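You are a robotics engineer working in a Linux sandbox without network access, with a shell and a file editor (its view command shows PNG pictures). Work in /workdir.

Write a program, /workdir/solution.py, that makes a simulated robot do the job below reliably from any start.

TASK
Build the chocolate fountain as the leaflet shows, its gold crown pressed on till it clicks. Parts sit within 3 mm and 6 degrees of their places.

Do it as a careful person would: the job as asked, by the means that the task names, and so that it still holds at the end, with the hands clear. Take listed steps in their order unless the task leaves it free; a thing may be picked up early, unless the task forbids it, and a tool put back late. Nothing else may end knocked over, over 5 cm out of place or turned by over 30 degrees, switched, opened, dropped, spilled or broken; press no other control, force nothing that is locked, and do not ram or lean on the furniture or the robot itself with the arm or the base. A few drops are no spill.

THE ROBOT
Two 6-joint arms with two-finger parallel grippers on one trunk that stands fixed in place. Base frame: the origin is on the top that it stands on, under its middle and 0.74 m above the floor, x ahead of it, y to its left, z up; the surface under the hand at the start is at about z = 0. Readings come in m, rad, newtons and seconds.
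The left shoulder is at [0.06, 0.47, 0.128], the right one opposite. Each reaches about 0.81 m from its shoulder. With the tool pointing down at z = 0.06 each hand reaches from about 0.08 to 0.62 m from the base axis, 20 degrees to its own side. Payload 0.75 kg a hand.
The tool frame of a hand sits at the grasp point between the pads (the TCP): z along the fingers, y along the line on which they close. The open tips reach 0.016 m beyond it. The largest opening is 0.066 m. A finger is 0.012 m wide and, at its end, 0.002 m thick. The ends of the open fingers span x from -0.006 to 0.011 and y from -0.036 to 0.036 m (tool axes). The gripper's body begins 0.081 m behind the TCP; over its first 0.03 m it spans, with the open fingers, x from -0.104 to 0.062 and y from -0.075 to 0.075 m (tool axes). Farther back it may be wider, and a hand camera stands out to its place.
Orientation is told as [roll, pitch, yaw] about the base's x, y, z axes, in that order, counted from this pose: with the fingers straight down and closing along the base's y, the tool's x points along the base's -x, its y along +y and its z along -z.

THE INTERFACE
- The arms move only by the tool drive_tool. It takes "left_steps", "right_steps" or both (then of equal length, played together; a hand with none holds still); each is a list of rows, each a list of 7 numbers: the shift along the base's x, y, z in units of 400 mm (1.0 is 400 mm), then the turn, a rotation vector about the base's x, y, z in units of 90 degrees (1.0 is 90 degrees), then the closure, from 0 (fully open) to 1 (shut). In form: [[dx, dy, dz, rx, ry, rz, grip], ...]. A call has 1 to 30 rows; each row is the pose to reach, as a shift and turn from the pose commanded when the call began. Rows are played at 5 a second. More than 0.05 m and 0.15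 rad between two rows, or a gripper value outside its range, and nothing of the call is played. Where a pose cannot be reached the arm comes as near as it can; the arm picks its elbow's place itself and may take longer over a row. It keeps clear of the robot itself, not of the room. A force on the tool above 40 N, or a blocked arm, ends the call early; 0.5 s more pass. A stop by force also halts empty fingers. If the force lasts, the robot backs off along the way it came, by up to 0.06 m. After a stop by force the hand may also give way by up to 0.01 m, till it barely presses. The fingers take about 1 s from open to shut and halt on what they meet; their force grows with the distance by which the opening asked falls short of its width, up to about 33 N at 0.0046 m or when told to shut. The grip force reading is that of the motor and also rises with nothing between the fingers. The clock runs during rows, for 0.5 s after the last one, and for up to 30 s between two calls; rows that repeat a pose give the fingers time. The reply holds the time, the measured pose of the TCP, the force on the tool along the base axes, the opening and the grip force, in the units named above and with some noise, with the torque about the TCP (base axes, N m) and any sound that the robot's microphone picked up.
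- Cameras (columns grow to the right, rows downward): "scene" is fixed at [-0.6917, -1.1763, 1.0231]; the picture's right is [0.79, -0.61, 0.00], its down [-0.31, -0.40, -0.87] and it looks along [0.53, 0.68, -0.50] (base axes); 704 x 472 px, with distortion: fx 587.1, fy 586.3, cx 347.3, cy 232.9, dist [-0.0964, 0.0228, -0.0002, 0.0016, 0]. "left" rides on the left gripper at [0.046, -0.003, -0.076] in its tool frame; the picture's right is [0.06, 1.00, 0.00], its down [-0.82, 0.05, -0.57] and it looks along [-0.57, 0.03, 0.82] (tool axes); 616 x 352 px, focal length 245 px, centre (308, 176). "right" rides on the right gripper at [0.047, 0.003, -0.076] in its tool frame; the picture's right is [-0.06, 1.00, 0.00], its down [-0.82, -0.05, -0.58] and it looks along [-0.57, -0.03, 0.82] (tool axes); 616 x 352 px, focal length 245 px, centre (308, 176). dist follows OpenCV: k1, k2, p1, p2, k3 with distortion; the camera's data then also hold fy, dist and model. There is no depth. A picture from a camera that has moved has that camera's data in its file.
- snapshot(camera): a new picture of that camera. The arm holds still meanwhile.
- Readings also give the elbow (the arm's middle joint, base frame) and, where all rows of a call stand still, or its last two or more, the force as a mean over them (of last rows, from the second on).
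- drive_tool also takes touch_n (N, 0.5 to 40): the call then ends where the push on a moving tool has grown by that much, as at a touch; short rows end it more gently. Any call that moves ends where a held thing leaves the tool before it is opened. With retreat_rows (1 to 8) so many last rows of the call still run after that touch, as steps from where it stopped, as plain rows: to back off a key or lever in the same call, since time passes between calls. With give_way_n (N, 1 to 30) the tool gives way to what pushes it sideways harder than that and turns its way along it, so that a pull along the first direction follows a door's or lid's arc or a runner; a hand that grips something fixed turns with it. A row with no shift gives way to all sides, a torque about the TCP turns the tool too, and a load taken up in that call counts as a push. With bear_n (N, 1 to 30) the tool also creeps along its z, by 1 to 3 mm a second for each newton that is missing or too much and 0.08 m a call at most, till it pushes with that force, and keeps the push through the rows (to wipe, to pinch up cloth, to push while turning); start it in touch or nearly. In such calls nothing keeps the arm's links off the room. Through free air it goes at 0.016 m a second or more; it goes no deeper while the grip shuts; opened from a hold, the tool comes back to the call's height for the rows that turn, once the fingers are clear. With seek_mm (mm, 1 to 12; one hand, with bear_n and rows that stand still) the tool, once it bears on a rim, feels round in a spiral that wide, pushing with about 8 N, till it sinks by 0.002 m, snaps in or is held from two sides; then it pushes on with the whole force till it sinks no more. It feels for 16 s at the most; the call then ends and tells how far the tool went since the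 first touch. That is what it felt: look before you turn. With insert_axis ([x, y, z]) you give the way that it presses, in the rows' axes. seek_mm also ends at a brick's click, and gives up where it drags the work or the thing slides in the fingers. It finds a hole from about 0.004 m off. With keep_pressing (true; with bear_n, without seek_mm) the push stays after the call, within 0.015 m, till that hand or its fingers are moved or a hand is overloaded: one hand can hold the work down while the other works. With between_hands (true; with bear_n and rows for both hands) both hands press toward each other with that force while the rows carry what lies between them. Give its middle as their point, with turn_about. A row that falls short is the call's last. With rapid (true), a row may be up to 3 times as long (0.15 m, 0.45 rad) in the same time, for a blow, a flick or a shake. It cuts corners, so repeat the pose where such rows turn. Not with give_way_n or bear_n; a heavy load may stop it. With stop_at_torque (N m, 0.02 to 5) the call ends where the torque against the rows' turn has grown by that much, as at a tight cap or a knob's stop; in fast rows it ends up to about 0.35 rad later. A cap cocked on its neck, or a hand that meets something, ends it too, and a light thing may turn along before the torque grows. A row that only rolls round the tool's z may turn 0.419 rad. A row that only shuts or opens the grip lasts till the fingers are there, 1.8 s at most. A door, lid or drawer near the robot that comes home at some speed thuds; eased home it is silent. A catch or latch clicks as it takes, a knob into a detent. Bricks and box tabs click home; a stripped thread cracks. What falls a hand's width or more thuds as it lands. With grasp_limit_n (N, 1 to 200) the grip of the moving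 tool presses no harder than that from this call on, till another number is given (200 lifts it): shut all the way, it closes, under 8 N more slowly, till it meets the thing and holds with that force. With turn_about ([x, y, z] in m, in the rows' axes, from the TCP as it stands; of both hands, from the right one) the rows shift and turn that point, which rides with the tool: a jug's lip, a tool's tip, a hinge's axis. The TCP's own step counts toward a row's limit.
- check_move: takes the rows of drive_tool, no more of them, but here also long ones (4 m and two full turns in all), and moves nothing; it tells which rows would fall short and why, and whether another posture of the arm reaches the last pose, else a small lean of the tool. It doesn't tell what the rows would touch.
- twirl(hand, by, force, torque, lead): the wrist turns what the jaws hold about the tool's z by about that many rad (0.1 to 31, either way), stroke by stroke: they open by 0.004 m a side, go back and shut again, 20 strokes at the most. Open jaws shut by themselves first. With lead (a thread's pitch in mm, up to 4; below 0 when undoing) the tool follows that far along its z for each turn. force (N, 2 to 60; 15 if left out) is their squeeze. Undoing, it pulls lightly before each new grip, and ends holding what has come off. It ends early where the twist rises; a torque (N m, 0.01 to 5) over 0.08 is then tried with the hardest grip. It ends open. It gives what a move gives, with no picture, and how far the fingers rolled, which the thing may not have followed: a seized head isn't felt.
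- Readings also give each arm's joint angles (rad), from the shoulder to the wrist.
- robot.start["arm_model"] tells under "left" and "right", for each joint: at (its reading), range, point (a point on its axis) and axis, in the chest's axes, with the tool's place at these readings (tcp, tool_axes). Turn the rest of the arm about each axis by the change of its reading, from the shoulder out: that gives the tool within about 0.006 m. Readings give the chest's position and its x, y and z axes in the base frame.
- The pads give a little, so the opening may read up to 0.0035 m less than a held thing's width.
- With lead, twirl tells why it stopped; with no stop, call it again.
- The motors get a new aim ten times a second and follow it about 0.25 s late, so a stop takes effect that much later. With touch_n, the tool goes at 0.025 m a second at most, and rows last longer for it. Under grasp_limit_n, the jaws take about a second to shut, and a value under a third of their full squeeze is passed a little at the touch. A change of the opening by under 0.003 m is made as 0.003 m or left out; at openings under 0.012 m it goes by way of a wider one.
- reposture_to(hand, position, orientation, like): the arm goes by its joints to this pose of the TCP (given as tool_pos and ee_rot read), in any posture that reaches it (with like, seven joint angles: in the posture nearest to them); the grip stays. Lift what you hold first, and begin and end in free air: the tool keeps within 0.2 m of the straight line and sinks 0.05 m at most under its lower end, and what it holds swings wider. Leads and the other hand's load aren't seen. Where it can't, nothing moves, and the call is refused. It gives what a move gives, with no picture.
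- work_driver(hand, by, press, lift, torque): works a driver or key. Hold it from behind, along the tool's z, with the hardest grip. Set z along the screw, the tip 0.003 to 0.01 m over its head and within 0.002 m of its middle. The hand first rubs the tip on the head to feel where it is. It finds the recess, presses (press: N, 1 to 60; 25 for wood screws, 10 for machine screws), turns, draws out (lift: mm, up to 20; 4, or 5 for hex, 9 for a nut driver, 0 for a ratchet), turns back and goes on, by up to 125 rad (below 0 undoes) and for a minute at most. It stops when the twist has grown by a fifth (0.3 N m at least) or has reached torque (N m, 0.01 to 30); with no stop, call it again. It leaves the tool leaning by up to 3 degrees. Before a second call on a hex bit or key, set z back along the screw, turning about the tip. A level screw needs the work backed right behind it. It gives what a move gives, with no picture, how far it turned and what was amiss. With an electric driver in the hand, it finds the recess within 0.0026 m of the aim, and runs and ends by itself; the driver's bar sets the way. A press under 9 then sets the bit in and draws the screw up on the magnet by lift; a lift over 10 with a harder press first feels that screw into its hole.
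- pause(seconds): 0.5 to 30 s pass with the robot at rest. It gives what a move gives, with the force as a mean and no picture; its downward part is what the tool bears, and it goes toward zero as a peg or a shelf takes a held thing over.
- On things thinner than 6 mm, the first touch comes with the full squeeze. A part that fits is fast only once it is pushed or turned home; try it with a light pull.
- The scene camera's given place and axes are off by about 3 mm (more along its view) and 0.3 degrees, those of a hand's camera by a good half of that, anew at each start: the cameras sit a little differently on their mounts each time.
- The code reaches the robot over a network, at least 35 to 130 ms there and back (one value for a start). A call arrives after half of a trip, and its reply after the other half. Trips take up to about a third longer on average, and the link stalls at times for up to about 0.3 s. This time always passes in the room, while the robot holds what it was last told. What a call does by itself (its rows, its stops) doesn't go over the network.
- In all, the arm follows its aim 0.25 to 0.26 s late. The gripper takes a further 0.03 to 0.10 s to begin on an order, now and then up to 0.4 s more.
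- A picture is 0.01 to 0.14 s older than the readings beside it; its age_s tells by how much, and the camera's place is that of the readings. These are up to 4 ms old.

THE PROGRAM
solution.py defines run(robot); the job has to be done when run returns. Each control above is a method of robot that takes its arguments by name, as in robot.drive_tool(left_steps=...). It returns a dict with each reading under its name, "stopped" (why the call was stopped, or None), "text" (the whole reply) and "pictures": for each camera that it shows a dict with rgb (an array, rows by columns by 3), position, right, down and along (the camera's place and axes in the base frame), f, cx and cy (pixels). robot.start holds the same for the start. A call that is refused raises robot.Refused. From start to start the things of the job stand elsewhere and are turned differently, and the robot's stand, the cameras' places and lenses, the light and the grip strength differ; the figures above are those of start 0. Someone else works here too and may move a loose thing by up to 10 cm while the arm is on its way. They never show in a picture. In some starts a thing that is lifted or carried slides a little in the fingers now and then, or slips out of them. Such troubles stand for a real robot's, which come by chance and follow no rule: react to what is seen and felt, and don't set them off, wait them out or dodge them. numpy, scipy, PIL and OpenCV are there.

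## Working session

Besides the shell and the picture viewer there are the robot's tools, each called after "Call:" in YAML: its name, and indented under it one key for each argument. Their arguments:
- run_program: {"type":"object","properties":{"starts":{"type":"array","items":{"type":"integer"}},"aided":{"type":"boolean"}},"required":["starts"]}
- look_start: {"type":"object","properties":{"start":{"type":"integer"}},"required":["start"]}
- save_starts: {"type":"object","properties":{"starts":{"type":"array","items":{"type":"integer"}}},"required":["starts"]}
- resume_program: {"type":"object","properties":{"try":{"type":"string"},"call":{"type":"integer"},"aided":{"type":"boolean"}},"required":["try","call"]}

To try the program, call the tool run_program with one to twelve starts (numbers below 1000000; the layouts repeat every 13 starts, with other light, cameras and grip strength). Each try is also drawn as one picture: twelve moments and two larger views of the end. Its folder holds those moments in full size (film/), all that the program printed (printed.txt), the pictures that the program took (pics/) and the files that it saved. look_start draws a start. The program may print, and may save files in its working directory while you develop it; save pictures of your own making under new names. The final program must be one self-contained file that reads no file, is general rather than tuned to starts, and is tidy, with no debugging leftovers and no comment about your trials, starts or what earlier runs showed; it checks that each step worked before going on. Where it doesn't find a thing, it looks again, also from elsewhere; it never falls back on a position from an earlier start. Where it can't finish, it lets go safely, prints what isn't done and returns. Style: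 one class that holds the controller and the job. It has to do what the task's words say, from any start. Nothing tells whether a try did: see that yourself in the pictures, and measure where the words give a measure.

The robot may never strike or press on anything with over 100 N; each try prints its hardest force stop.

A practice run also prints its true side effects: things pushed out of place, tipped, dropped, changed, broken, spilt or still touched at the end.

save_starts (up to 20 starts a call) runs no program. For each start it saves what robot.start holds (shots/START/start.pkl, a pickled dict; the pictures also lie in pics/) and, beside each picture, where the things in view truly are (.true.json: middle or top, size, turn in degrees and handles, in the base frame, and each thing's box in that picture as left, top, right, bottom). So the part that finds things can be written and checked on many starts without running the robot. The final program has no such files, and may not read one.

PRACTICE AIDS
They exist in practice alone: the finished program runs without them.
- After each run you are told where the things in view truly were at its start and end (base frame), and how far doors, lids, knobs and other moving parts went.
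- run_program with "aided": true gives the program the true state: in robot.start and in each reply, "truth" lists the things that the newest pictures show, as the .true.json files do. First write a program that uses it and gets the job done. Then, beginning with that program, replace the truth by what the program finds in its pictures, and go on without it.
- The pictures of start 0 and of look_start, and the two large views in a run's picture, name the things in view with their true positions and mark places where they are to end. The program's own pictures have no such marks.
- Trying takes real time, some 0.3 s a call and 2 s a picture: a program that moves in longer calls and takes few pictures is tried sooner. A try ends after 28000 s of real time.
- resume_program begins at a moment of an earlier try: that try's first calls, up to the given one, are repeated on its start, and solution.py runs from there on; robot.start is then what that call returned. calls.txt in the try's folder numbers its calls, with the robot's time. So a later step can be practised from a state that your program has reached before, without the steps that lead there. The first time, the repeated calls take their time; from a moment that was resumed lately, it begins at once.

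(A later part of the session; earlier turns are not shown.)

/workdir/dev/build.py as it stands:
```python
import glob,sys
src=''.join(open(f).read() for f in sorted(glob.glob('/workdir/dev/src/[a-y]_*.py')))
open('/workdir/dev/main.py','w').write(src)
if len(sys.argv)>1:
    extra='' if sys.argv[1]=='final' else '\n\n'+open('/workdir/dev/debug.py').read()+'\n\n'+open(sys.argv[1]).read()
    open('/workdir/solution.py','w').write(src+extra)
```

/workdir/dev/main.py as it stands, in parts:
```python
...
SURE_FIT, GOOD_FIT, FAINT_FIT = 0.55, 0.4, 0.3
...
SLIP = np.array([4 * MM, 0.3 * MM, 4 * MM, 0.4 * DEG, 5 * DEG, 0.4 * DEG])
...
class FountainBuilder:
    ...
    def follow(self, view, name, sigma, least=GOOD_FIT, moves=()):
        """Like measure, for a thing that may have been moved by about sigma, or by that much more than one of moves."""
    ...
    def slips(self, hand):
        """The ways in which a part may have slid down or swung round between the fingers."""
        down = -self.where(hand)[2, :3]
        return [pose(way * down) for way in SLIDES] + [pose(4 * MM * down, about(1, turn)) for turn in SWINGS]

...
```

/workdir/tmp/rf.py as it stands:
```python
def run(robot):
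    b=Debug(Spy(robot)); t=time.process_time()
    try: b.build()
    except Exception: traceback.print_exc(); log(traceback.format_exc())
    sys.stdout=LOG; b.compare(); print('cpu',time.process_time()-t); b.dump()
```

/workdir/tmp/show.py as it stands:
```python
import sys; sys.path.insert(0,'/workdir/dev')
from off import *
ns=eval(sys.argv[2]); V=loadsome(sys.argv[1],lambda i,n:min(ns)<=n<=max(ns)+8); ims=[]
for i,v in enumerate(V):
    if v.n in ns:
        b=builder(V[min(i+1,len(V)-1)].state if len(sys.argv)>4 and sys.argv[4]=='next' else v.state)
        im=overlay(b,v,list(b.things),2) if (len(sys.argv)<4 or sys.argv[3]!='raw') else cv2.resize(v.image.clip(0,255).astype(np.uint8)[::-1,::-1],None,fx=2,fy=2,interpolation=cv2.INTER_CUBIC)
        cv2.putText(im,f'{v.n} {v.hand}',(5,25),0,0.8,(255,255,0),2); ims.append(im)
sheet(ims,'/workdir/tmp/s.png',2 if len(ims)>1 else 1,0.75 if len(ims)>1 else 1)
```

Call:
run_program:
  starts: [150,151,152,153,154,155]
  aided: true

```text
start 150: the program ran to its end; ended at 1341 s after 1104 calls; force stops 0; side effects: none; picture: runs/044_start150/film.png
truly, at the start (base frame, m): fountain basin middle [0.312, 0.203, 0.018], turned -6.0 degrees; auger middle [0.236, 0.399, 0.093], turned -60.0 degrees; fountain column middle [0.389, 0.398, 0.078], turned 93.0 degrees; large fountain tier middle [0.288, -0.178, 0.017], turned 93.0 degrees; medium fountain tier middle [0.105, -0.274, 0.016], turned -49.0 degrees; small fountain tier middle [0.553, -0.232, 0.014], turned -13.0 degrees; auger guide middle [0.572, -0.362, 0.017], turned 146.0 degrees; fountain crown middle [0.438, -0.204, 0.013], turned -161.0 degrees; fountain base middle [0.375, 0.0, 0.058], turned -90.0 degrees; fountain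 leaflet middle [0.606, 0.107, 0.133], turned -90.0 degrees; auger holder middle [0.236, 0.399, 0.017], turned -60.0 degrees
truly, at the end (base frame, m): fountain basin middle [0.375, -0.001, 0.088], turned -52.0 degrees; fountain column middle [0.375, 0.0, 0.152], turned -4.0 degrees; large fountain tier middle [0.375, 0.0, 0.129], turned 22.0 degrees; medium fountain tier middle [0.375, 0.0, 0.166], turned -41.0 degrees; small fountain tier middle [0.375, 0.0, 0.199], turned 107.0 degrees; auger guide middle [0.375, -0.001, 0.243], turned 155.0 degrees; fountain crown middle [0.375, 0.0, 0.232], turned 148.0 degrees; auger holder middle [0.234, 0.397, 0.017], turned -59.0 degrees; rose bush middle [0.265, 0.61, 0.033], turned -90.0 degrees; rose bush middle [0.33, 0.61, 0.033], turned -90.0 degrees; podium middle [0.405, 0.61, 0.023], turned -90.0 degrees; parts holder middle [0.338, 0.67, 0.009], turned -90.0 degrees; blue racehorse middle [0.26, 0.715, 0.038], turned -90.0 degrees; purple racehorse middle [0.31, 0.715, 0.038], turned -90.0 degrees; red racehorse middle [0.36, 0.715, 0.038], turned -90.0 degrees
DROP auger want 90 h 23 [202. 199.]
Trouble with the auger: test drop
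FOUND auger tilt 91 [265. 240.  12.] true [0.263, 0.239, 0.013] 90
DROP column want 94 h 8 [256. 260.]
Trouble with the column: test drop
FOUND column tilt 94 [331. 233.  24.] true [0.332, 0.233, 0.025] 94
DROP medium tier want 180 h 143 [ 358. -329.]
Trouble with the medium tier: test drop
FOUND medium tier tilt 180 [ 318. -317.   15.] true [0.322, -0.317, 0.016] 179
DROP small tier want 180 h 128 [ 273. -147.]
Trouble with the small tier: test drop
FOUND small tier tilt 180 [ 269. -176.   14.] true [0.272, -0.177, 0.014] 180
DROP crown want 77 h 8 [ 212. -271.]
Trouble with the crown: test drop
FOUND crown tilt 76 [ 225. -255.   25.] true [0.228, -0.256, 0.025] 77
DROP guide want 180 h 143 [ 515. -193.]
Trouble with the guide: test drop
FOUND guide tilt 0 [ 522. -158.   17.] true [0.524, -0.158, 0.017] 0
The fountain is built and its crown has clicked.

start 151: the program ran to its end; ended at 1224 s after 1046 calls; force stops 0; side effects: none; picture: runs/044_start151/film.png
truly, at the start (base frame, m): fountain basin middle [0.242, 0.292, 0.018], turned -74.0 degrees; auger middle [0.341, 0.49, 0.093], turned -101.0 degrees; fountain column middle [0.412, 0.324, 0.078], turned 123.0 degrees; large fountain tier middle [0.192, -0.18, 0.017], turned 177.0 degrees; medium fountain tier middle [0.293, -0.391, 0.016], turned -43.0 degrees; small fountain tier middle [0.507, -0.103, 0.014], turned -141.0 degrees; auger guide middle [0.347, -0.12, 0.017], turned -127.0 degrees; fountain crown middle [0.533, -0.28, 0.013], turned 76.0 degrees; fountain base middle [0.325, 0.05, 0.058], turned -90.0 degrees; fountain leaflet middle [0.577, 0.23, 0.133], turned -92.0 degrees; auger holder middle [0.341, 0.49, 0.017], turned -101.0 degrees
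truly, at the end (base frame, m): fountain basin middle [0.326, 0.05, 0.088], turned -46.0 degrees; fountain column middle [0.326, 0.05, 0.152], turned -26.0 degrees; large fountain tier middle [0.326, 0.05, 0.129], turned 104.0 degrees; medium fountain tier middle [0.326, 0.05, 0.166], turned 72.0 degrees; small fountain tier middle [0.326, 0.05, 0.199], turned -143.0 degrees; auger guide middle [0.326, 0.05, 0.243], turned 109.0 degrees; fountain crown middle [0.326, 0.05, 0.232], turned 56.0 degrees; auger holder middle [0.338, 0.489, 0.017], turned -102.0 degrees; rose bush middle [0.28, 0.66, 0.033], turned -90.0 degrees; rose bush middle [0.215, 0.66, 0.033], turned -90.0 degrees; podium middle [0.355, 0.66, 0.023], turned -90.0 degrees; fountain leaflet middle [0.577, 0.23, 0.133], turned -92.0 degrees
DROP column want 94 h 8 [239. 439.]
Trouble with the column: test drop
FOUND column tilt 94 [224. 360.  25.] true [0.217, 0.36, 0.025] 94
DROP medium tier want 180 h 143 [ 330. -218.]
Trouble with the medium tier: test drop
FOUND medium tier tilt 180 [ 278. -169.   15.] true [0.272, -0.163, 0.02] 168
DROP crown want 180 h 128 [ 313. -196.]
Trouble with the crown: test drop
FOUND crown tilt 77 [ 307. -254.   24.] true [0.3, -0.254, 0.025] 77
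DROP guide want 110 h 53 [ 214. -383.]
Trouble with the guide: test drop
FOUND guide tilt 0 [ 221. -355.   17.] true [0.215, -0.355, 0.017] 0
The fountain is built and its crown has clicked.

start 152: the program ran to its end; ended at 1299 s after 1079 calls; force stops 0; side effects: none; picture: runs/044_start152/film.png
truly, at the start (base frame, m): fountain basin middle [0.364, 0.268, 0.018], turned -76.0 degrees; auger middle [0.307, 0.472, 0.093], turned -58.0 degrees; fountain column middle [0.459, 0.474, 0.078], turned -132.0 degrees; large fountain tier middle [0.336, -0.17, 0.017], turned -85.0 degrees; medium fountain tier middle [0.285, -0.377, 0.016], turned -146.0 degrees; small fountain tier middle [0.548, -0.163, 0.014], turned 91.0 degrees; auger guide middle [0.489, -0.289, 0.017], turned -47.0 degrees; fountain crown middle [0.528, -0.013, 0.013], turned -176.0 degrees; fountain base middle [0.375, 0.05, 0.058], turned -90.0 degrees; fountain leaflet middle [0.616, 0.269, 0.133], turned -89.0 degrees; auger holder middle [0.307, 0.472, 0.017], turned -58.0 degrees
truly, at the end (base frame, m): fountain basin middle [0.375, 0.05, 0.088], turned -136.0 degrees; fountain column middle [0.375, 0.05, 0.152], turned 139.0 degrees; large fountain tier middle [0.375, 0.049, 0.129], turned -2.0 degrees; medium fountain tier middle [0.375, 0.05, 0.166], turned -49.0 degrees; small fountain tier middle [0.375, 0.05, 0.199], turned 51.0 degrees; auger guide middle [0.375, 0.049, 0.243], turned -46.0 degrees; fountain crown middle [0.375, 0.05, 0.232], turned 160.0 degrees; auger holder middle [0.304, 0.473, 0.017], turned -58.0 degrees; rose bush middle [0.265, 0.66, 0.033], turned -90.0 degrees; rose bush middle [0.33, 0.66, 0.033], turned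 -90.0 degrees; podium middle [0.405, 0.66, 0.023], turned -90.0 degrees; fountain leaflet middle [0.616, 0.269, 0.133], turned -89.0 degrees
DROP auger want 90 h 38 [321. 256.]
Trouble with the auger: test drop
FOUND auger tilt 92 [252. 222.  10.] true [0.261, 0.22, 0.013] 90
DROP column want 94 h 8 [237. 363.]
Trouble with the column: test drop
FOUND column tilt 94 [317. 360.  24.] true [0.325, 0.356, 0.025] 94
DROP small tier want 180 h 128 [ 490. -493.]
Trouble with the small tier: test drop
FOUND small tier tilt 180 [ 503. -527.   14.] true [0.51, -0.514, 0.022] 155
DROP crown want 77 h 8 [ 271. -381.]
Trouble with the crown: test drop
FOUND crown tilt 76 [ 291. -368.   25.] true [0.295, -0.37, 0.025] 77
DROP guide want 110 h 53 [ 238. -307.]
Trouble with the guide: test drop
FOUND guide tilt 180 [ 264. -341.   17.] true [0.256, -0.323, 0.07] 108
The fountain is built and its crown has clicked.

start 153: the program ran to its end; ended at 1322 s after 955 calls; force stops 0; side effects: none; picture: runs/044_start153/film.png
truly, at the start (base frame, m): fountain basin middle [0.359, 0.203, 0.018], turned 78.0 degrees; auger middle [0.258, 0.406, 0.093], turned -91.0 degrees; fountain column middle [0.388, 0.39, 0.078], turned -84.0 degrees; large fountain tier middle [0.179, -0.115, 0.017], turned -48.0 degrees; medium fountain tier middle [0.218, -0.321, 0.016], turned 30.0 degrees; small fountain tier middle [0.399, -0.215, 0.014], turned 3.0 degrees; auger guide middle [0.322, -0.501, 0.017], turned 93.0 degrees; fountain crown middle [0.544, -0.377, 0.013], turned -30.0 degrees; fountain base middle [0.375, 0.0, 0.058], turned -90.0 degrees; fountain leaflet middle [0.627, 0.219, 0.133], turned -88.0 degrees; auger holder middle [0.258, 0.406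, 0.017], turned -91.0 degrees
truly, at the end (base frame, m): fountain basin middle [0.375, -0.001, 0.088], turned 26.0 degrees; fountain column middle [0.375, -0.001, 0.152], turned 177.0 degrees; large fountain tier middle [0.375, -0.001, 0.129], turned -112.0 degrees; medium fountain tier middle [0.375, 0.0, 0.166], turned 72.0 degrees; small fountain tier middle [0.375, -0.001, 0.199], turned -48.0 degrees; auger guide middle [0.374, -0.001, 0.243], turned 20.0 degrees; fountain crown middle [0.375, -0.001, 0.232], turned 83.0 degrees; auger holder middle [0.253, 0.406, 0.017], turned -91.0 degrees; rose bush middle [0.33, 0.61, 0.033], turned -90.0 degrees; podium middle [0.405, 0.61, 0.023], turned -90.0 degrees; parts holder middle [0.338, 0.67, 0.009], turned -90.0 degrees
DROP medium tier want 180 h 158 [ 241. -259.]
Trouble with the medium tier: test drop
FOUND medium tier tilt 180 [ 250. -275.   15.] true [0.258, -0.272, 0.016] 180
DROP small tier want 180 h 143 [ 424. -156.]
Trouble with the small tier: test drop
FOUND small tier tilt 180 [486.  21.  14.] true [0.497, 0.022, 0.014] 180
DROP crown want 77 h 8 [ 283. -421.]
Trouble with the crown: test drop
FOUND crown tilt 76 [ 305. -412.   26.] true [0.312, -0.411, 0.025] 77
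DROP guide want 180 h 143 [ 203. -187.]
Trouble with the guide: test drop
FOUND guide tilt 0 [ 149. -240.   17.] true [0.157, -0.238, 0.017] 0
The fountain is built and its crown has clicked.

start 154: the program ran to its end; ended at 1539 s after 1239 calls; force stops 0; side effects: none; picture: runs/044_start154/film.png
truly, at the start (base frame, m): fountain basin middle [0.355, 0.214, 0.018], turned -169.0 degrees; auger middle [0.212, 0.394, 0.093], turned -109.0 degrees; fountain column middle [0.421, 0.372, 0.078], turned -99.0 degrees; large fountain tier middle [0.371, -0.245, 0.017], turned -85.0 degrees; medium fountain tier middle [0.399, -0.457, 0.016], turned 7.0 degrees; small fountain tier middle [0.573, -0.225, 0.014], turned -158.0 degrees; auger guide middle [0.134, -0.223, 0.017], turned -58.0 degrees; fountain crown middle [0.529, -0.105, 0.013], turned -172.0 degrees; fountain base middle [0.375, 0.0, 0.058], turned -90.0 degrees; fountain leaflet middle [0.617, 0.226, 0.133], turned -94.0 degrees; auger holder middle [0.212, 0.394, 0.017], turned -109.0 degrees
truly, at the end (base frame, m): fountain basin middle [0.375, -0.001, 0.088], turned 136.0 degrees; fountain column middle [0.376, -0.001, 0.152], turned 114.0 degrees; large fountain tier middle [0.376, -0.001, 0.129], turned -142.0 degrees; medium fountain tier middle [0.376, -0.001, 0.166], turned -79.0 degrees; small fountain tier middle [0.376, -0.001, 0.199], turned -3.0 degrees; auger guide middle [0.376, -0.002, 0.243], turned -114.0 degrees; fountain crown middle [0.376, -0.001, 0.232], turned -113.0 degrees; auger holder middle [0.21, 0.396, 0.017], turned -109.0 degrees; rose bush middle [0.265, 0.61, 0.033], turned -90.0 degrees; rose bush middle [0.33, 0.61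, 0.033], turned -90.0 degrees; podium middle [0.405, 0.61, 0.023], turned -90.0 degrees; parts holder middle [0.338, 0.67, 0.009], turned -90.0 degrees
DROP auger want 90 h 23 [282. 294.]
Trouble with the auger: test drop
FOUND auger tilt 90 [233. 230.  12.] true [0.237, 0.235, 0.013] 90
DROP column want 94 h 8 [315. 340.]
Trouble with the column: test drop
FOUND column tilt 94 [358. 272.  25.] true [0.357, 0.271, 0.025] 94
DROP medium tier want 180 h 143 [ 462. -406.]
Trouble with the medium tier: test drop
FOUND medium tier tilt 180 [ 468. -415.   15.] true [0.464, -0.416, 0.016] 180
DROP small tier want 180 h 143 [ 265. -154.]
Trouble with the small tier: test drop
FOUND small tier tilt 180 [ 291. -186.   14.] true [0.289, -0.186, 0.014] 180
DROP crown want 77 h 8 [ 343. -463.]
Trouble with the crown: test drop
FOUND crown tilt 0 [ 343. -466.   13.] true [0.34, -0.465, 0.013] 0
DROP guide want 110 h 53 [ 220. -331.]
Trouble with the guide: test drop
FOUND guide tilt 0 [ 290. -422.   17.] true [0.287, -0.421, 0.017] 0
Trouble with the guide: the guide is not on its seat
FOUND guide tilt 0 [378.  -1. 243.] true [0.376, -0.002, 0.243] 0
The fountain is built and its crown has clicked.

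start 155: the program ran to its end; ended at 1543 s after 1164 calls; force stops 0; side effects: cf crown on the floor; picture: runs/044_start155/film.png
truly, at the start (base frame, m): fountain basin middle [0.206, 0.284, 0.018], turned 14.0 degrees; auger middle [0.301, 0.483, 0.093], turned -95.0 degrees; fountain column middle [0.398, 0.372, 0.078], turned -65.0 degrees; large fountain tier middle [0.255, -0.143, 0.017], turned -77.0 degrees; medium fountain tier middle [0.549, -0.395, 0.016], turned 27.0 degrees; small fountain tier middle [0.43, -0.149, 0.014], turned 75.0 degrees; auger guide middle [0.168, -0.381, 0.017], turned -130.0 degrees; fountain crown middle [0.318, -0.291, 0.013], turned 130.0 degrees; fountain base middle [0.325, 0.05, 0.058], turned -90.0 degrees; fountain leaflet middle [0.555, 0.272, 0.133], turned -90.0 degrees; auger holder middle [0.301, 0.483, 0.017], turned -95.0 degrees
truly, at the end (base frame, m): fountain basin middle [0.326, 0.05, 0.088], turned -13.0 degrees; auger middle [0.325, 0.05, 0.175], turned -150.0 degrees; fountain column middle [0.326, 0.05, 0.152], turned -162.0 degrees; large fountain tier middle [0.326, 0.05, 0.129], turned -141.0 degrees; medium fountain tier middle [0.326, 0.05, 0.166], turned 165.0 degrees; small fountain tier middle [0.325, 0.05, 0.199], turned 18.0 degrees; auger guide middle [0.168, -0.381, 0.017], turned -130.0 degrees; auger holder middle [0.298, 0.482, 0.017], turned -94.0 degrees; fountain leaflet middle [0.555, 0.272, 0.133], turned -90.0 degrees; rose bush middle [0.28, 0.66, 0.033], turned -90.0 degrees; podium middle [0.355, 0.66, 0.023], turned -90.0 degrees
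DROP column want 94 h 8 [260. 253.]
Trouble with the column: test drop
FOUND column tilt 94 [318. 308.  25.] true [0.318, 0.309, 0.025] 94
DROP crown want 180 h 128 [ 229. -308.]
Trouble with the crown: test drop
FOUND crown tilt 0 [ 228. -307.   13.] true [0.444, -0.88, -0.715] 77
Trouble with the crown: the crown is not to be found
FOUND crown tilt 77 [ 346. -561.   24.] true [0.444, -0.88, -0.715] 77
Trouble with the crown: the crown is not where it was
FOUND crown tilt 0 [ 346. -549.   13.] true [0.444, -0.88, -0.715] 77
Trouble with the crown: the crown is not to be found
FOUND crown tilt 0 [ 346. -549.   13.] true [0.444, -0.88, -0.715] 77
Trouble with the crown: the crown is not to be found
FOUND crown tilt 77 [ 340. -561.   22.] true [0.444, -0.88, -0.715] 77
Trouble with the crown: the crown is not where it was
Giving up: the crown could not be put on
Not done: crown, guide
```

```bash
cd /workdir; cat dev/ov.sh; for r in runs/044_*; do echo == $r; grep -E "REFUSED|stopped|MOVED" $r/log.txt | cut -c1-150 | head -12; done; grep -n -B14 "guide is not on its seat" runs/044_start154/log.txt | cut -c1-170
```

```text
#!/bin/bash
# compact overview of runs: dev/ov.sh 030
for d in runs/$1_start*; do echo "== $d  $(grep -c check_move $d/log.txt) refusals"; grep -E "PRINT|MOVED|REFUSED|Traceback|^   !" $d/log.txt | grep -vE "every row|check_move|PRINT cpu|heard: snap|is built" | awk '/MOVED/{k=$3 $4; if(k==last) next; last=k} {print}' | cut -c1-170; done
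== runs/044_start150
   ! REFUSED reposture_to it found no way there; nothing moved {'hand': 'right', 'position': [0.33341762496674443, -0.31742474660164144, 0.14777998580
   ! REFUSED reposture_to it found no way there; nothing moved {'hand': 'left', 'position': [0.3211325959807758, 0.13174567435942683, 0.29464650259587
   ! REFUSED reposture_to it found no way there; nothing moved {'hand': 'left', 'position': [0.3211325959807758, 0.13174567435942683, 0.29464650259587
== runs/044_start151
   ! REFUSED reposture_to it found no way there; nothing moved {'hand': 'right', 'position': [0.296671071233934, -0.19289562704883234, 0.1612691676750
   MOVED 585 medium fountain tier [0.272, -0.163, 0.02] [0.272, -0.172, 0.016] 180
   ! REFUSED reposture_to it found no way there; nothing moved {'hand': 'left', 'position': [0.30966364565377086, 0.12631414095881321, 0.2910349927256
   ! REFUSED reposture_to it found no way there; nothing moved {'hand': 'left', 'position': [0.30966364565377086, 0.12631414095881321, 0.2910349927256
   ! REFUSED reposture_to it found no way there; nothing moved {'hand': 'right', 'position': [0.2861102003612812, -0.17174895839477983, 0.152964604554
   MOVED 786 fountain crown [0.229, -0.16, 0.031] [0.3, -0.254, 0.025] 77
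== runs/044_start152
   MOVED 730 small fountain tier [0.51, -0.514, 0.022] [0.505, -0.53, 0.014] 180
   MOVED 991 auger guide [0.256, -0.323, 0.07] [0.269, -0.344, 0.017] 180
== runs/044_start153
   MOVED 154 auger holder [0.258, 0.406, 0.017] [0.253, 0.405, 0.017] 0
   ! REFUSED reposture_to it found no way there; nothing moved {'hand': 'right', 'position': [0.24914164923110876, -0.27616634149742236, 0.15973011984
   ! REFUSED reposture_to it found no way there; nothing moved {'hand': 'left', 'position': [0.3263332426630496, 0.13633448140941365, 0.28338010757138
   MOVED 626 small fountain tier [0.497, 0.022, 0.014] [0.493, 0.022, 0.016] 175
== runs/044_start154
   ! REFUSED reposture_to it found no way there; nothing moved {'hand': 'left', 'position': [0.30737253664338465, 0.1320884563701119, 0.28481478949847
== runs/044_start155
   MOVED 619 fountain crown [0.445, -0.916, -0.715] [0.444, -0.88, -0.715] 77
4058-    fit 1218 left guide+0 none
4059-    fit 1218 left guide+0 n0 sc 0.32 sur 19.8 [ -4.8 -21.8   9.3] [ 0.5 -2.1 -9.5]
4060-    fit 1218 left guide+0 none
4061-    fit 1218 left guide+0 none
4062-    fit 1218 left guide+0 n0 sc 0.32 sur 19.4 [  6.1 -21.   12. ] [-0.2  1.7  7.8]
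4063-  OBS 1218 | h -18.2 aside 5.08 8.12 turn [ 16.  -10.5]
4064-  drive 1219 right cmd [0. 0. 0.] [0. 0. 0.] got [-0.4  0.2  0.1] [ 0.1  0.2 -0.1] gap 33.1 F [ 0.6  1.1 -0.6]  
4065-  drive 1220 right cmd [-29.2 -45.2  44.7] [0. 0. 0.] got [-29.4 -40.6  37.9] [-0.8  0.3  0.7] gap 33.1 F [ 8.  12.8  4.4]  
4066-    fit 1221 left base+0 n0 sc 0.56 sur 0.5 [-0.1 -0.1  0.2] [-0.2 -0.1  0.1]
4067-    fit 1221 left guide+0 n0 sc 0.33 sur 7.7 [-0.1 -3.4  0.5] [-0.8  0.4 -0.5]
4068-    fit 1221 left guide+0 n0 sc 0.43 sur 5.2 [ 0.1 -5.5  3. ] [1.2 0.9 5. ]
4069-    fit 1222 right base+0 n0 sc 0.40 sur 2.6 [ 0.  -0.8  0.9] [-0.6  0.  -0.1]
4070-    fit 1222 right guide+0 n0 sc 0.11 sur 3.4 [-2.  -2.3  1.8] [0.1 0.  1.8]
4071-    fit 1222 right guide+0 n0 sc 0.34 sur 31.9 [ 2.8 -6.5  8.8] [13.8 -0.6  1.1]
4072:PRINT Trouble with the guide: the guide is not on its seat
```

```bash
cd /workdir; awk '/MARK picked guide/{n=NR} {a[NR]=$0} END{for(i=n-8;i<=4072;i++)print a[i]}' runs/044_start154/log.txt | cut -c1-190 | tail -95; grep "PLAN guide" runs/044_start154/log.txt
```

```text
  OBS 1196 | h 14.1 aside -0.22 1.17 turn [-0.3  0.1]
    fit 1198 right guide+0 n0 sc 0.36 sur 0.4 [ 0.1 -0.   0.3] [-0.2  0.   0. ]
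    fit 1198 right guide+0 n0 sc 0.37 sur 0.0 [ 0.  -0.1  0.8] [-0.1 -0.  -0.1]
    fit 1198 right guide+0 n0 sc 0.36 sur 0.4 [ 0.1 -0.   0.3] [-0.2  0.   0. ]
    fit 1198 right guide+0 n0 sc 0.37 sur 0.0 [ 0.  -0.1  0.8] [-0.1 -0.  -0.1]
    fit 1198 right guide+0 n0 sc 0.35 sur 2.6 [ 0.4  7.9 -0.3] [-0.2 -0.  -0.1]
    fit 1198 right guide+0 n0 sc 0.31 sur 10.5 [ 0.8 15.9 -1.1] [-0.2 -0.  -0.1]
    fit 1198 right guide+0 n0 sc 0.17 sur 23.2 [ 0.8 17.5 -2.8] [-18.1  -0.4  -0.4]
    fit 1198 right guide+0 n0 sc 0.19 sur 15.3 [ -0.9  -5.3 -11.2] [19.2 -1.3 -0.2]
    fit 1198 right guide+0 n0 sc 0.01 sur 12.2 [ 1.1 14.8 -5.4] [-5.   0.5  1.4]
    fit 1198 right guide+0 n0 sc 0.26 sur 3.1 [-0.5  0.4 -9.6] [ 6.6 -0.3 -0.4]
    fit 1198 right guide+0 n0 sc 0.33 sur 5.2 [ 0.1  4.2 -5.5] [13.7 -0.7 -0.5]
    fit 1198 right guide+0 n0 sc 0.34 sur 5.5 [0.3 2.2 5.8] [-14.1   0.7   0.4]
    fit 1198 right guide+0 n0 sc 0.18 sur 5.4 [-0.5 -4.7 -4.3] [-8.2 -0.5  0.6]
    fit 1199 left base+0 n0 sc 0.56 sur 12.6 [-0.2  1.1  0.6] [-0.4 -0.1  0.2]
    fit 1199 left column+0 none
    fit 1199 left guide+0 n0 sc 0.55 sur 2.3 [-0.3  0.3  1.6] [-0.2 -0.1 -0.1]
  OBS 1199 | h 14.1 aside 0.50 0.40 turn [-0.3  0.1]
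  drive 1200 right cmd [ 0.3  0.2 -1.8] [-0.  0.  0.] got [0.2 0.1 0.3] [ 0.2 -0.1 -0.1] gap 18.2 F [ 6.8 11.2  5.5]  | h 14.4 aside 0.17 0.16 turn [-0.6  0.2]
  drive 1201 right cmd [ 0.1  0.1 -1.9] [-0.  0.  0.] got [ 0.2  0.1 -0.6] [ 0.1 -0.1  0. ] gap 18.2 F [ 6.4 10.5  5.8]  | h 13.8 aside -0.10 0.01 turn [-0.7  0.3]
  drive 1202 right cmd [-0.1  0.  -1.7] [-0.  0.  0.] got [ 0.  -0.2 -2.4] [-0.1  0.1 -0. ] gap 18.2 F [ 6.5 11.7  4.6]  | h 11.4 aside -0.06 0.33 turn [-0.5  0.2]
  drive 1203 right cmd [-0.   0.2 -1. ] [-0.  0.  0.] got [ 0.  -0.1  0. ] [ 0. -0. -0.] gap 18.2 F [4.6 6.8 3.6]  | h 11.4 aside -0.09 0.40 turn [-0.6  0.2]
  drive 1204 right cmd [-0.1  0.2 -1. ] [-0.  0.  0.] got [-0.1  0.1 -0.9] [-0.  0. -0.] gap 18.2 F [7.3 9.7 6. ]  | h 10.5 aside -0.00 0.31 turn [-0.6  0.2]
    fit 1205 right guide+0 n0 sc 0.38 sur 0.2 [-0.1 -0.1 -0.1] [-0.3 -0.  -0. ]
    fit 1205 right guide+0 n0 sc 0.37 sur 0.0 [-0.1 -0.1 -0.1] [-0.3  0.   0. ]
    fit 1205 right guide+0 n0 sc 0.38 sur 0.2 [-0.1 -0.1 -0.1] [-0.3 -0.  -0. ]
    fit 1205 right guide+0 n0 sc 0.37 sur 0.0 [-0.1 -0.1 -0.1] [-0.3  0.   0. ]
    fit 1205 right guide+0 n0 sc 0.37 sur 2.6 [ 0.3  7.9 -0.9] [-0.2  0.  -0.1]
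    fit 1205 right guide+0 n0 sc 0.33 sur 10.4 [ 0.7 15.8 -1.6] [-0.3  0.  -0.1]
    fit 1205 right guide+0 n0 sc 0.23 sur 28.2 [ -0.9  -8.3 -15.6] [26.2 -1.3 -0.9]
    fit 1205 right guide+0 n0 sc 0.29 sur 25.6 [ -0.2   0.4 -16.3] [25.3 -1.5 -0.6]
    fit 1205 right guide+0 none
    fit 1205 right guide+0 n0 sc 0.23 sur 3.2 [-0.6  0.2 -9.5] [ 4.7  0.1 -0.3]
    fit 1205 right guide+0 n0 sc 0.36 sur 5.1 [-0.   3.8 -5.2] [13.6 -0.6 -0.5]
    fit 1205 right guide+0 n0 sc 0.36 sur 5.6 [0.2 2.6 4.8] [-14.3   0.7   0.5]
    fit 1205 right guide+0 n0 sc 0.24 sur 2.0 [0.7 1.2 4.1] [-4.4  0.2  0.7]
    fit 1206 left base+0 n0 sc 0.62 sur 2.8 [-0.4 -0.5 -0.1] [-0.2 -0.1  0.2]
    fit 1206 left column+0 none
    fit 1206 left guide+0 n0 sc 0.38 sur 3.0 [-0.  -0.2  0.2] [-1.8 -0.1  0.4]
  OBS 1206 | h 10.4 aside -0.10 0.30 turn [-0.7  0.5]
  drive 1207 right cmd [-0.1  0.2 -1. ] [-0.  0.  0.] got [ 0.2 -0.1 -0.1] [ 0.1 -0.1  0. ] gap 18.2 F [6.7 9.  4.9]  | h 10.3 aside -0.40 0.37 turn [-0.8  0.6]
  drive 1208 right cmd [-0.2  0.2 -1. ] [-0.  0.  0.] got [-0.1  0.1 -0.3] [ 0.1 -0.1 -0.1] gap 18.2 F [6.4 9.4 4.8]  | h 9.9 aside -0.36 0.22 turn [-0.9  0.7]
  drive 1209 right cmd [-0.2  0.1 -1. ] [-0.  0.  0.] got [-0.2 -0.  -1. ] [-0.  0. -0.] gap 18.2 F [6.6 9.1 5.5]  | h 8.9 aside -0.17 0.23 turn [-0.9  0.7]
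  drive 1210 right cmd [-0.1  0.1 -6. ] [0. 0. 0.] got [-0.2 -0.1 -4.6] [ 0.1 -0.1 -0.1] gap 18.2 F [7.1 8.2 4.4]  | h 4.3 aside -0.01 0.25 turn [-1.   0.7]
    fit 1211 right guide+0 n0 sc 0.46 sur 0.4 [ 0.1 -0.   0.4] [-0.1 -0.   0. ]
    fit 1211 right guide+0 n0 sc 0.47 sur 0.1 [ 0.1 -0.1  1.2] [-0.1 -0.   0. ]
    fit 1212 left base+0 n0 sc 0.62 sur 1.8 [ 0.4 -0.1  0. ] [-0.2  0.   0.2]
    fit 1212 left column+0 none
    fit 1212 left guide+0 n0 sc 0.62 sur 0.6 [ 0.  -0.5  2.2] [ 0.2 -0.1 -0.3]
  OBS 1212 | h 4.2 aside -0.10 0.13 turn [-1.   0.7]
  drive 1213 right cmd [-0.  -0.  -5.2] [0. 0. 0.] got [ 0.2  0.3 -3.5] [ 0.4 -0.1 -0.1] gap 18.2 F [ 8.7 10.6  8.6]  | h 0.7 aside -0.35 -0.43 turn [-1.4  0.7]
    fit 1214 right guide+0 n0 sc 0.49 sur 3.5 [ 0.1 -0.1  0.9] [ 1.3 -0.1  0. ]
    fit 1214 right guide+0 n0 sc 0.47 sur 4.4 [-0.   0.5  4.3] [ 9.4 -0.6 -0.1]
    fit 1215 left base+0 n0 sc 0.63 sur 1.3 [ 0.3 -0.  -0. ] [-0.2 -0.   0.1]
    fit 1215 left column+0 none
    fit 1215 left guide+0 none
    fit 1215 left guide+0 none
    fit 1215 left guide+0 none
    fit 1215 left guide+0 none
    fit 1215 left guide+0 none
    fit 1215 left guide+0 none
    fit 1215 left guide+0 none
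    fit 1215 left guide+0 none
    fit 1215 left guide+0 n0 sc 0.28 sur 21.6 [ -4.4 -22.5  11.3] [  0.4  -2.3 -10.5]
    fit 1215 left guide+0 none
    fit 1215 left guide+0 none
    fit 1215 left guide+0 n0 sc 0.32 sur 19.5 [  6.4 -21.1  11.5] [-0.3  1.8  8. ]
  OBS 1215 | h 0.8 aside -0.21 -0.25 turn [-0.7  0.3]
  drive 1216 right cmd [-0.  -0.  -1.8] [0. 0. 0.] got [-0.2 -0.2  0. ] [ 0.2 -0.1  0.1] gap 18.2 F [ 7.5 10.9  8. ]  | h 0.8 aside -0.12 -0.17 turn [-0.9  0.4]
    fit 1217 right guide+0 n0 sc 0.52 sur 1.2 [-0.1 -0.1  0.7] [ 0.7 -0.   0.1]
    fit 1217 right guide+0 n0 sc 0.54 sur 3.2 [-0.1  0.6  2.9] [ 8.6 -0.6 -0. ]
    fit 1218 left base+0 n0 sc 0.62 sur 0.5 [-0.  0.  0.] [-0.2 -0.1  0.1]
    fit 1218 left column+0 none
    fit 1218 left guide+0 none
    fit 1218 left guide+0 none
    fit 1218 left guide+0 none
    fit 1218 left guide+0 none
    fit 1218 left guide+0 none
    fit 1218 left guide+0 none
    fit 1218 left guide+0 none
    fit 1218 left guide+0 none
    fit 1218 left guide+0 n0 sc 0.32 sur 19.8 [ -4.8 -21.8   9.3] [ 0.5 -2.1 -9.5]
    fit 1218 left guide+0 none
    fit 1218 left guide+0 none
    fit 1218 left guide+0 n0 sc 0.32 sur 19.4 [  6.1 -21.   12. ] [-0.2  1.7  7.8]
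  OBS 1218 | h -18.2 aside 5.08 8.12 turn [ 16.  -10.5]
  drive 1219 right cmd [0. 0. 0.] [0. 0. 0.] got [-0.4  0.2  0.1] [ 0.1  0.2 -0.1] gap 33.1 F [ 0.6  1.1 -0.6]  
  drive 1220 right cmd [-29.2 -45.2  44.7] [0. 0. 0.] got [-29.4 -40.6  37.9] [-0.8  0.3  0.7] gap 33.1 F [ 8.  12.8  4.4]  
    fit 1221 left base+0 n0 sc 0.56 sur 0.5 [-0.1 -0.1  0.2] [-0.2 -0.1  0.1]
    fit 1221 left guide+0 n0 sc 0.33 sur 7.7 [-0.1 -3.4  0.5] [-0.8  0.4 -0.5]
    fit 1221 left guide+0 n0 sc 0.43 sur 5.2 [ 0.1 -5.5  3. ] [1.2 0.9 5. ]
    fit 1222 right base+0 n0 sc 0.40 sur 2.6 [ 0.  -0.8  0.9] [-0.6  0.  -0.1]
    fit 1222 right guide+0 n0 sc 0.11 sur 3.4 [-2.  -2.3  1.8] [0.1 0.  1.8]
    fit 1222 right guide+0 n0 sc 0.34 sur 31.9 [ 2.8 -6.5  8.8] [13.8 -0.6  1.1]
PRINT Trouble with the guide: the guide is not on its seat
PLAN guide right tilt 50 yaw -7 w 20 direct True q [106.2  10.7 135.2 -48.3  68.5 146.4]
PLAN guide right tilt 50 yaw 75 w 20 direct True q [ -27.2    2.2  149.7   58.7   60.7 -147.5]
```

```bash
cd /workdir; python3 tmp/show.py 044_start154 "[1198,1199,1217,1218]" ov
```

```text
(no output)
```

View /workdir/tmp/s.png

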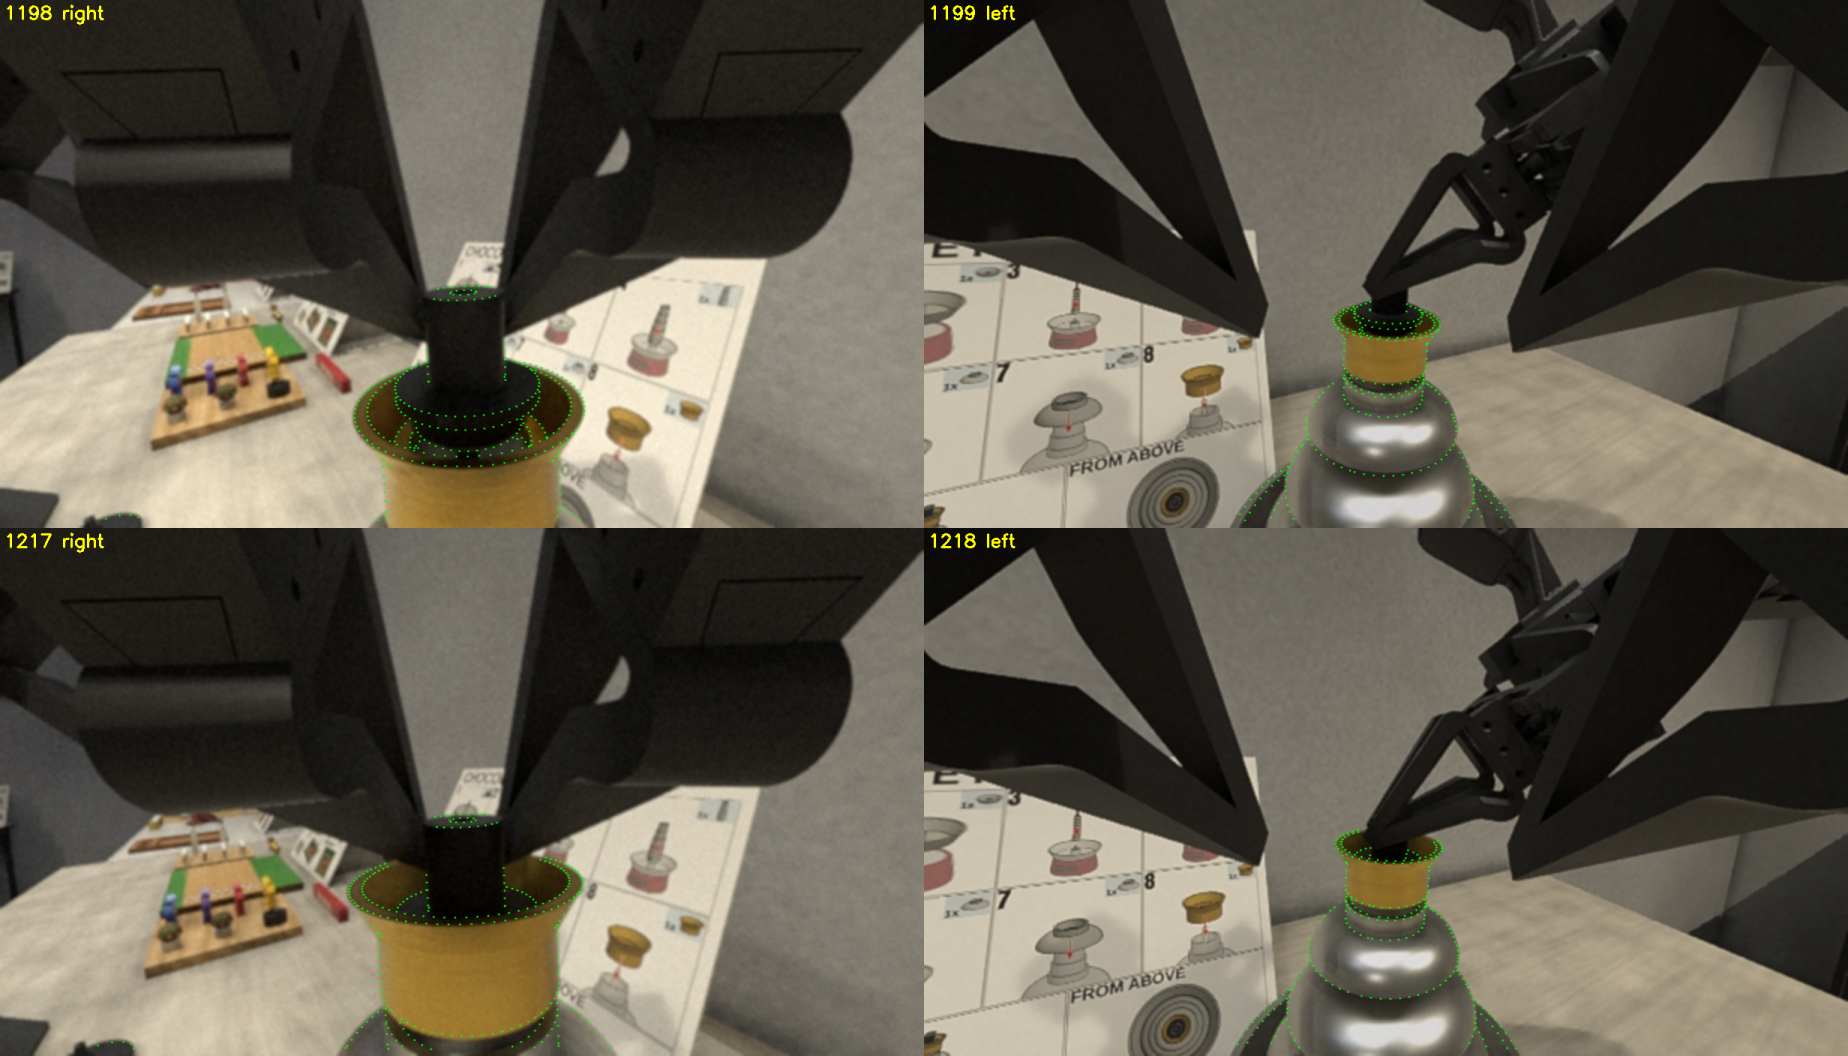

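```bash
cd /workdir; python3 - <<'E'
import sys; sys.path.insert(0,'dev'); from ed import sub
sub('i_','self.follow(view, name, SLIP, moves=self.slips(hand))','self.follow(view, name, SLIP, SURE_FIT, self.slips(hand))')
E
python3 dev/build.py tmp/rf.py; df -h /workdir | tail -1
```

```text
/dev/vda        252G   19G   63G  24% /
```

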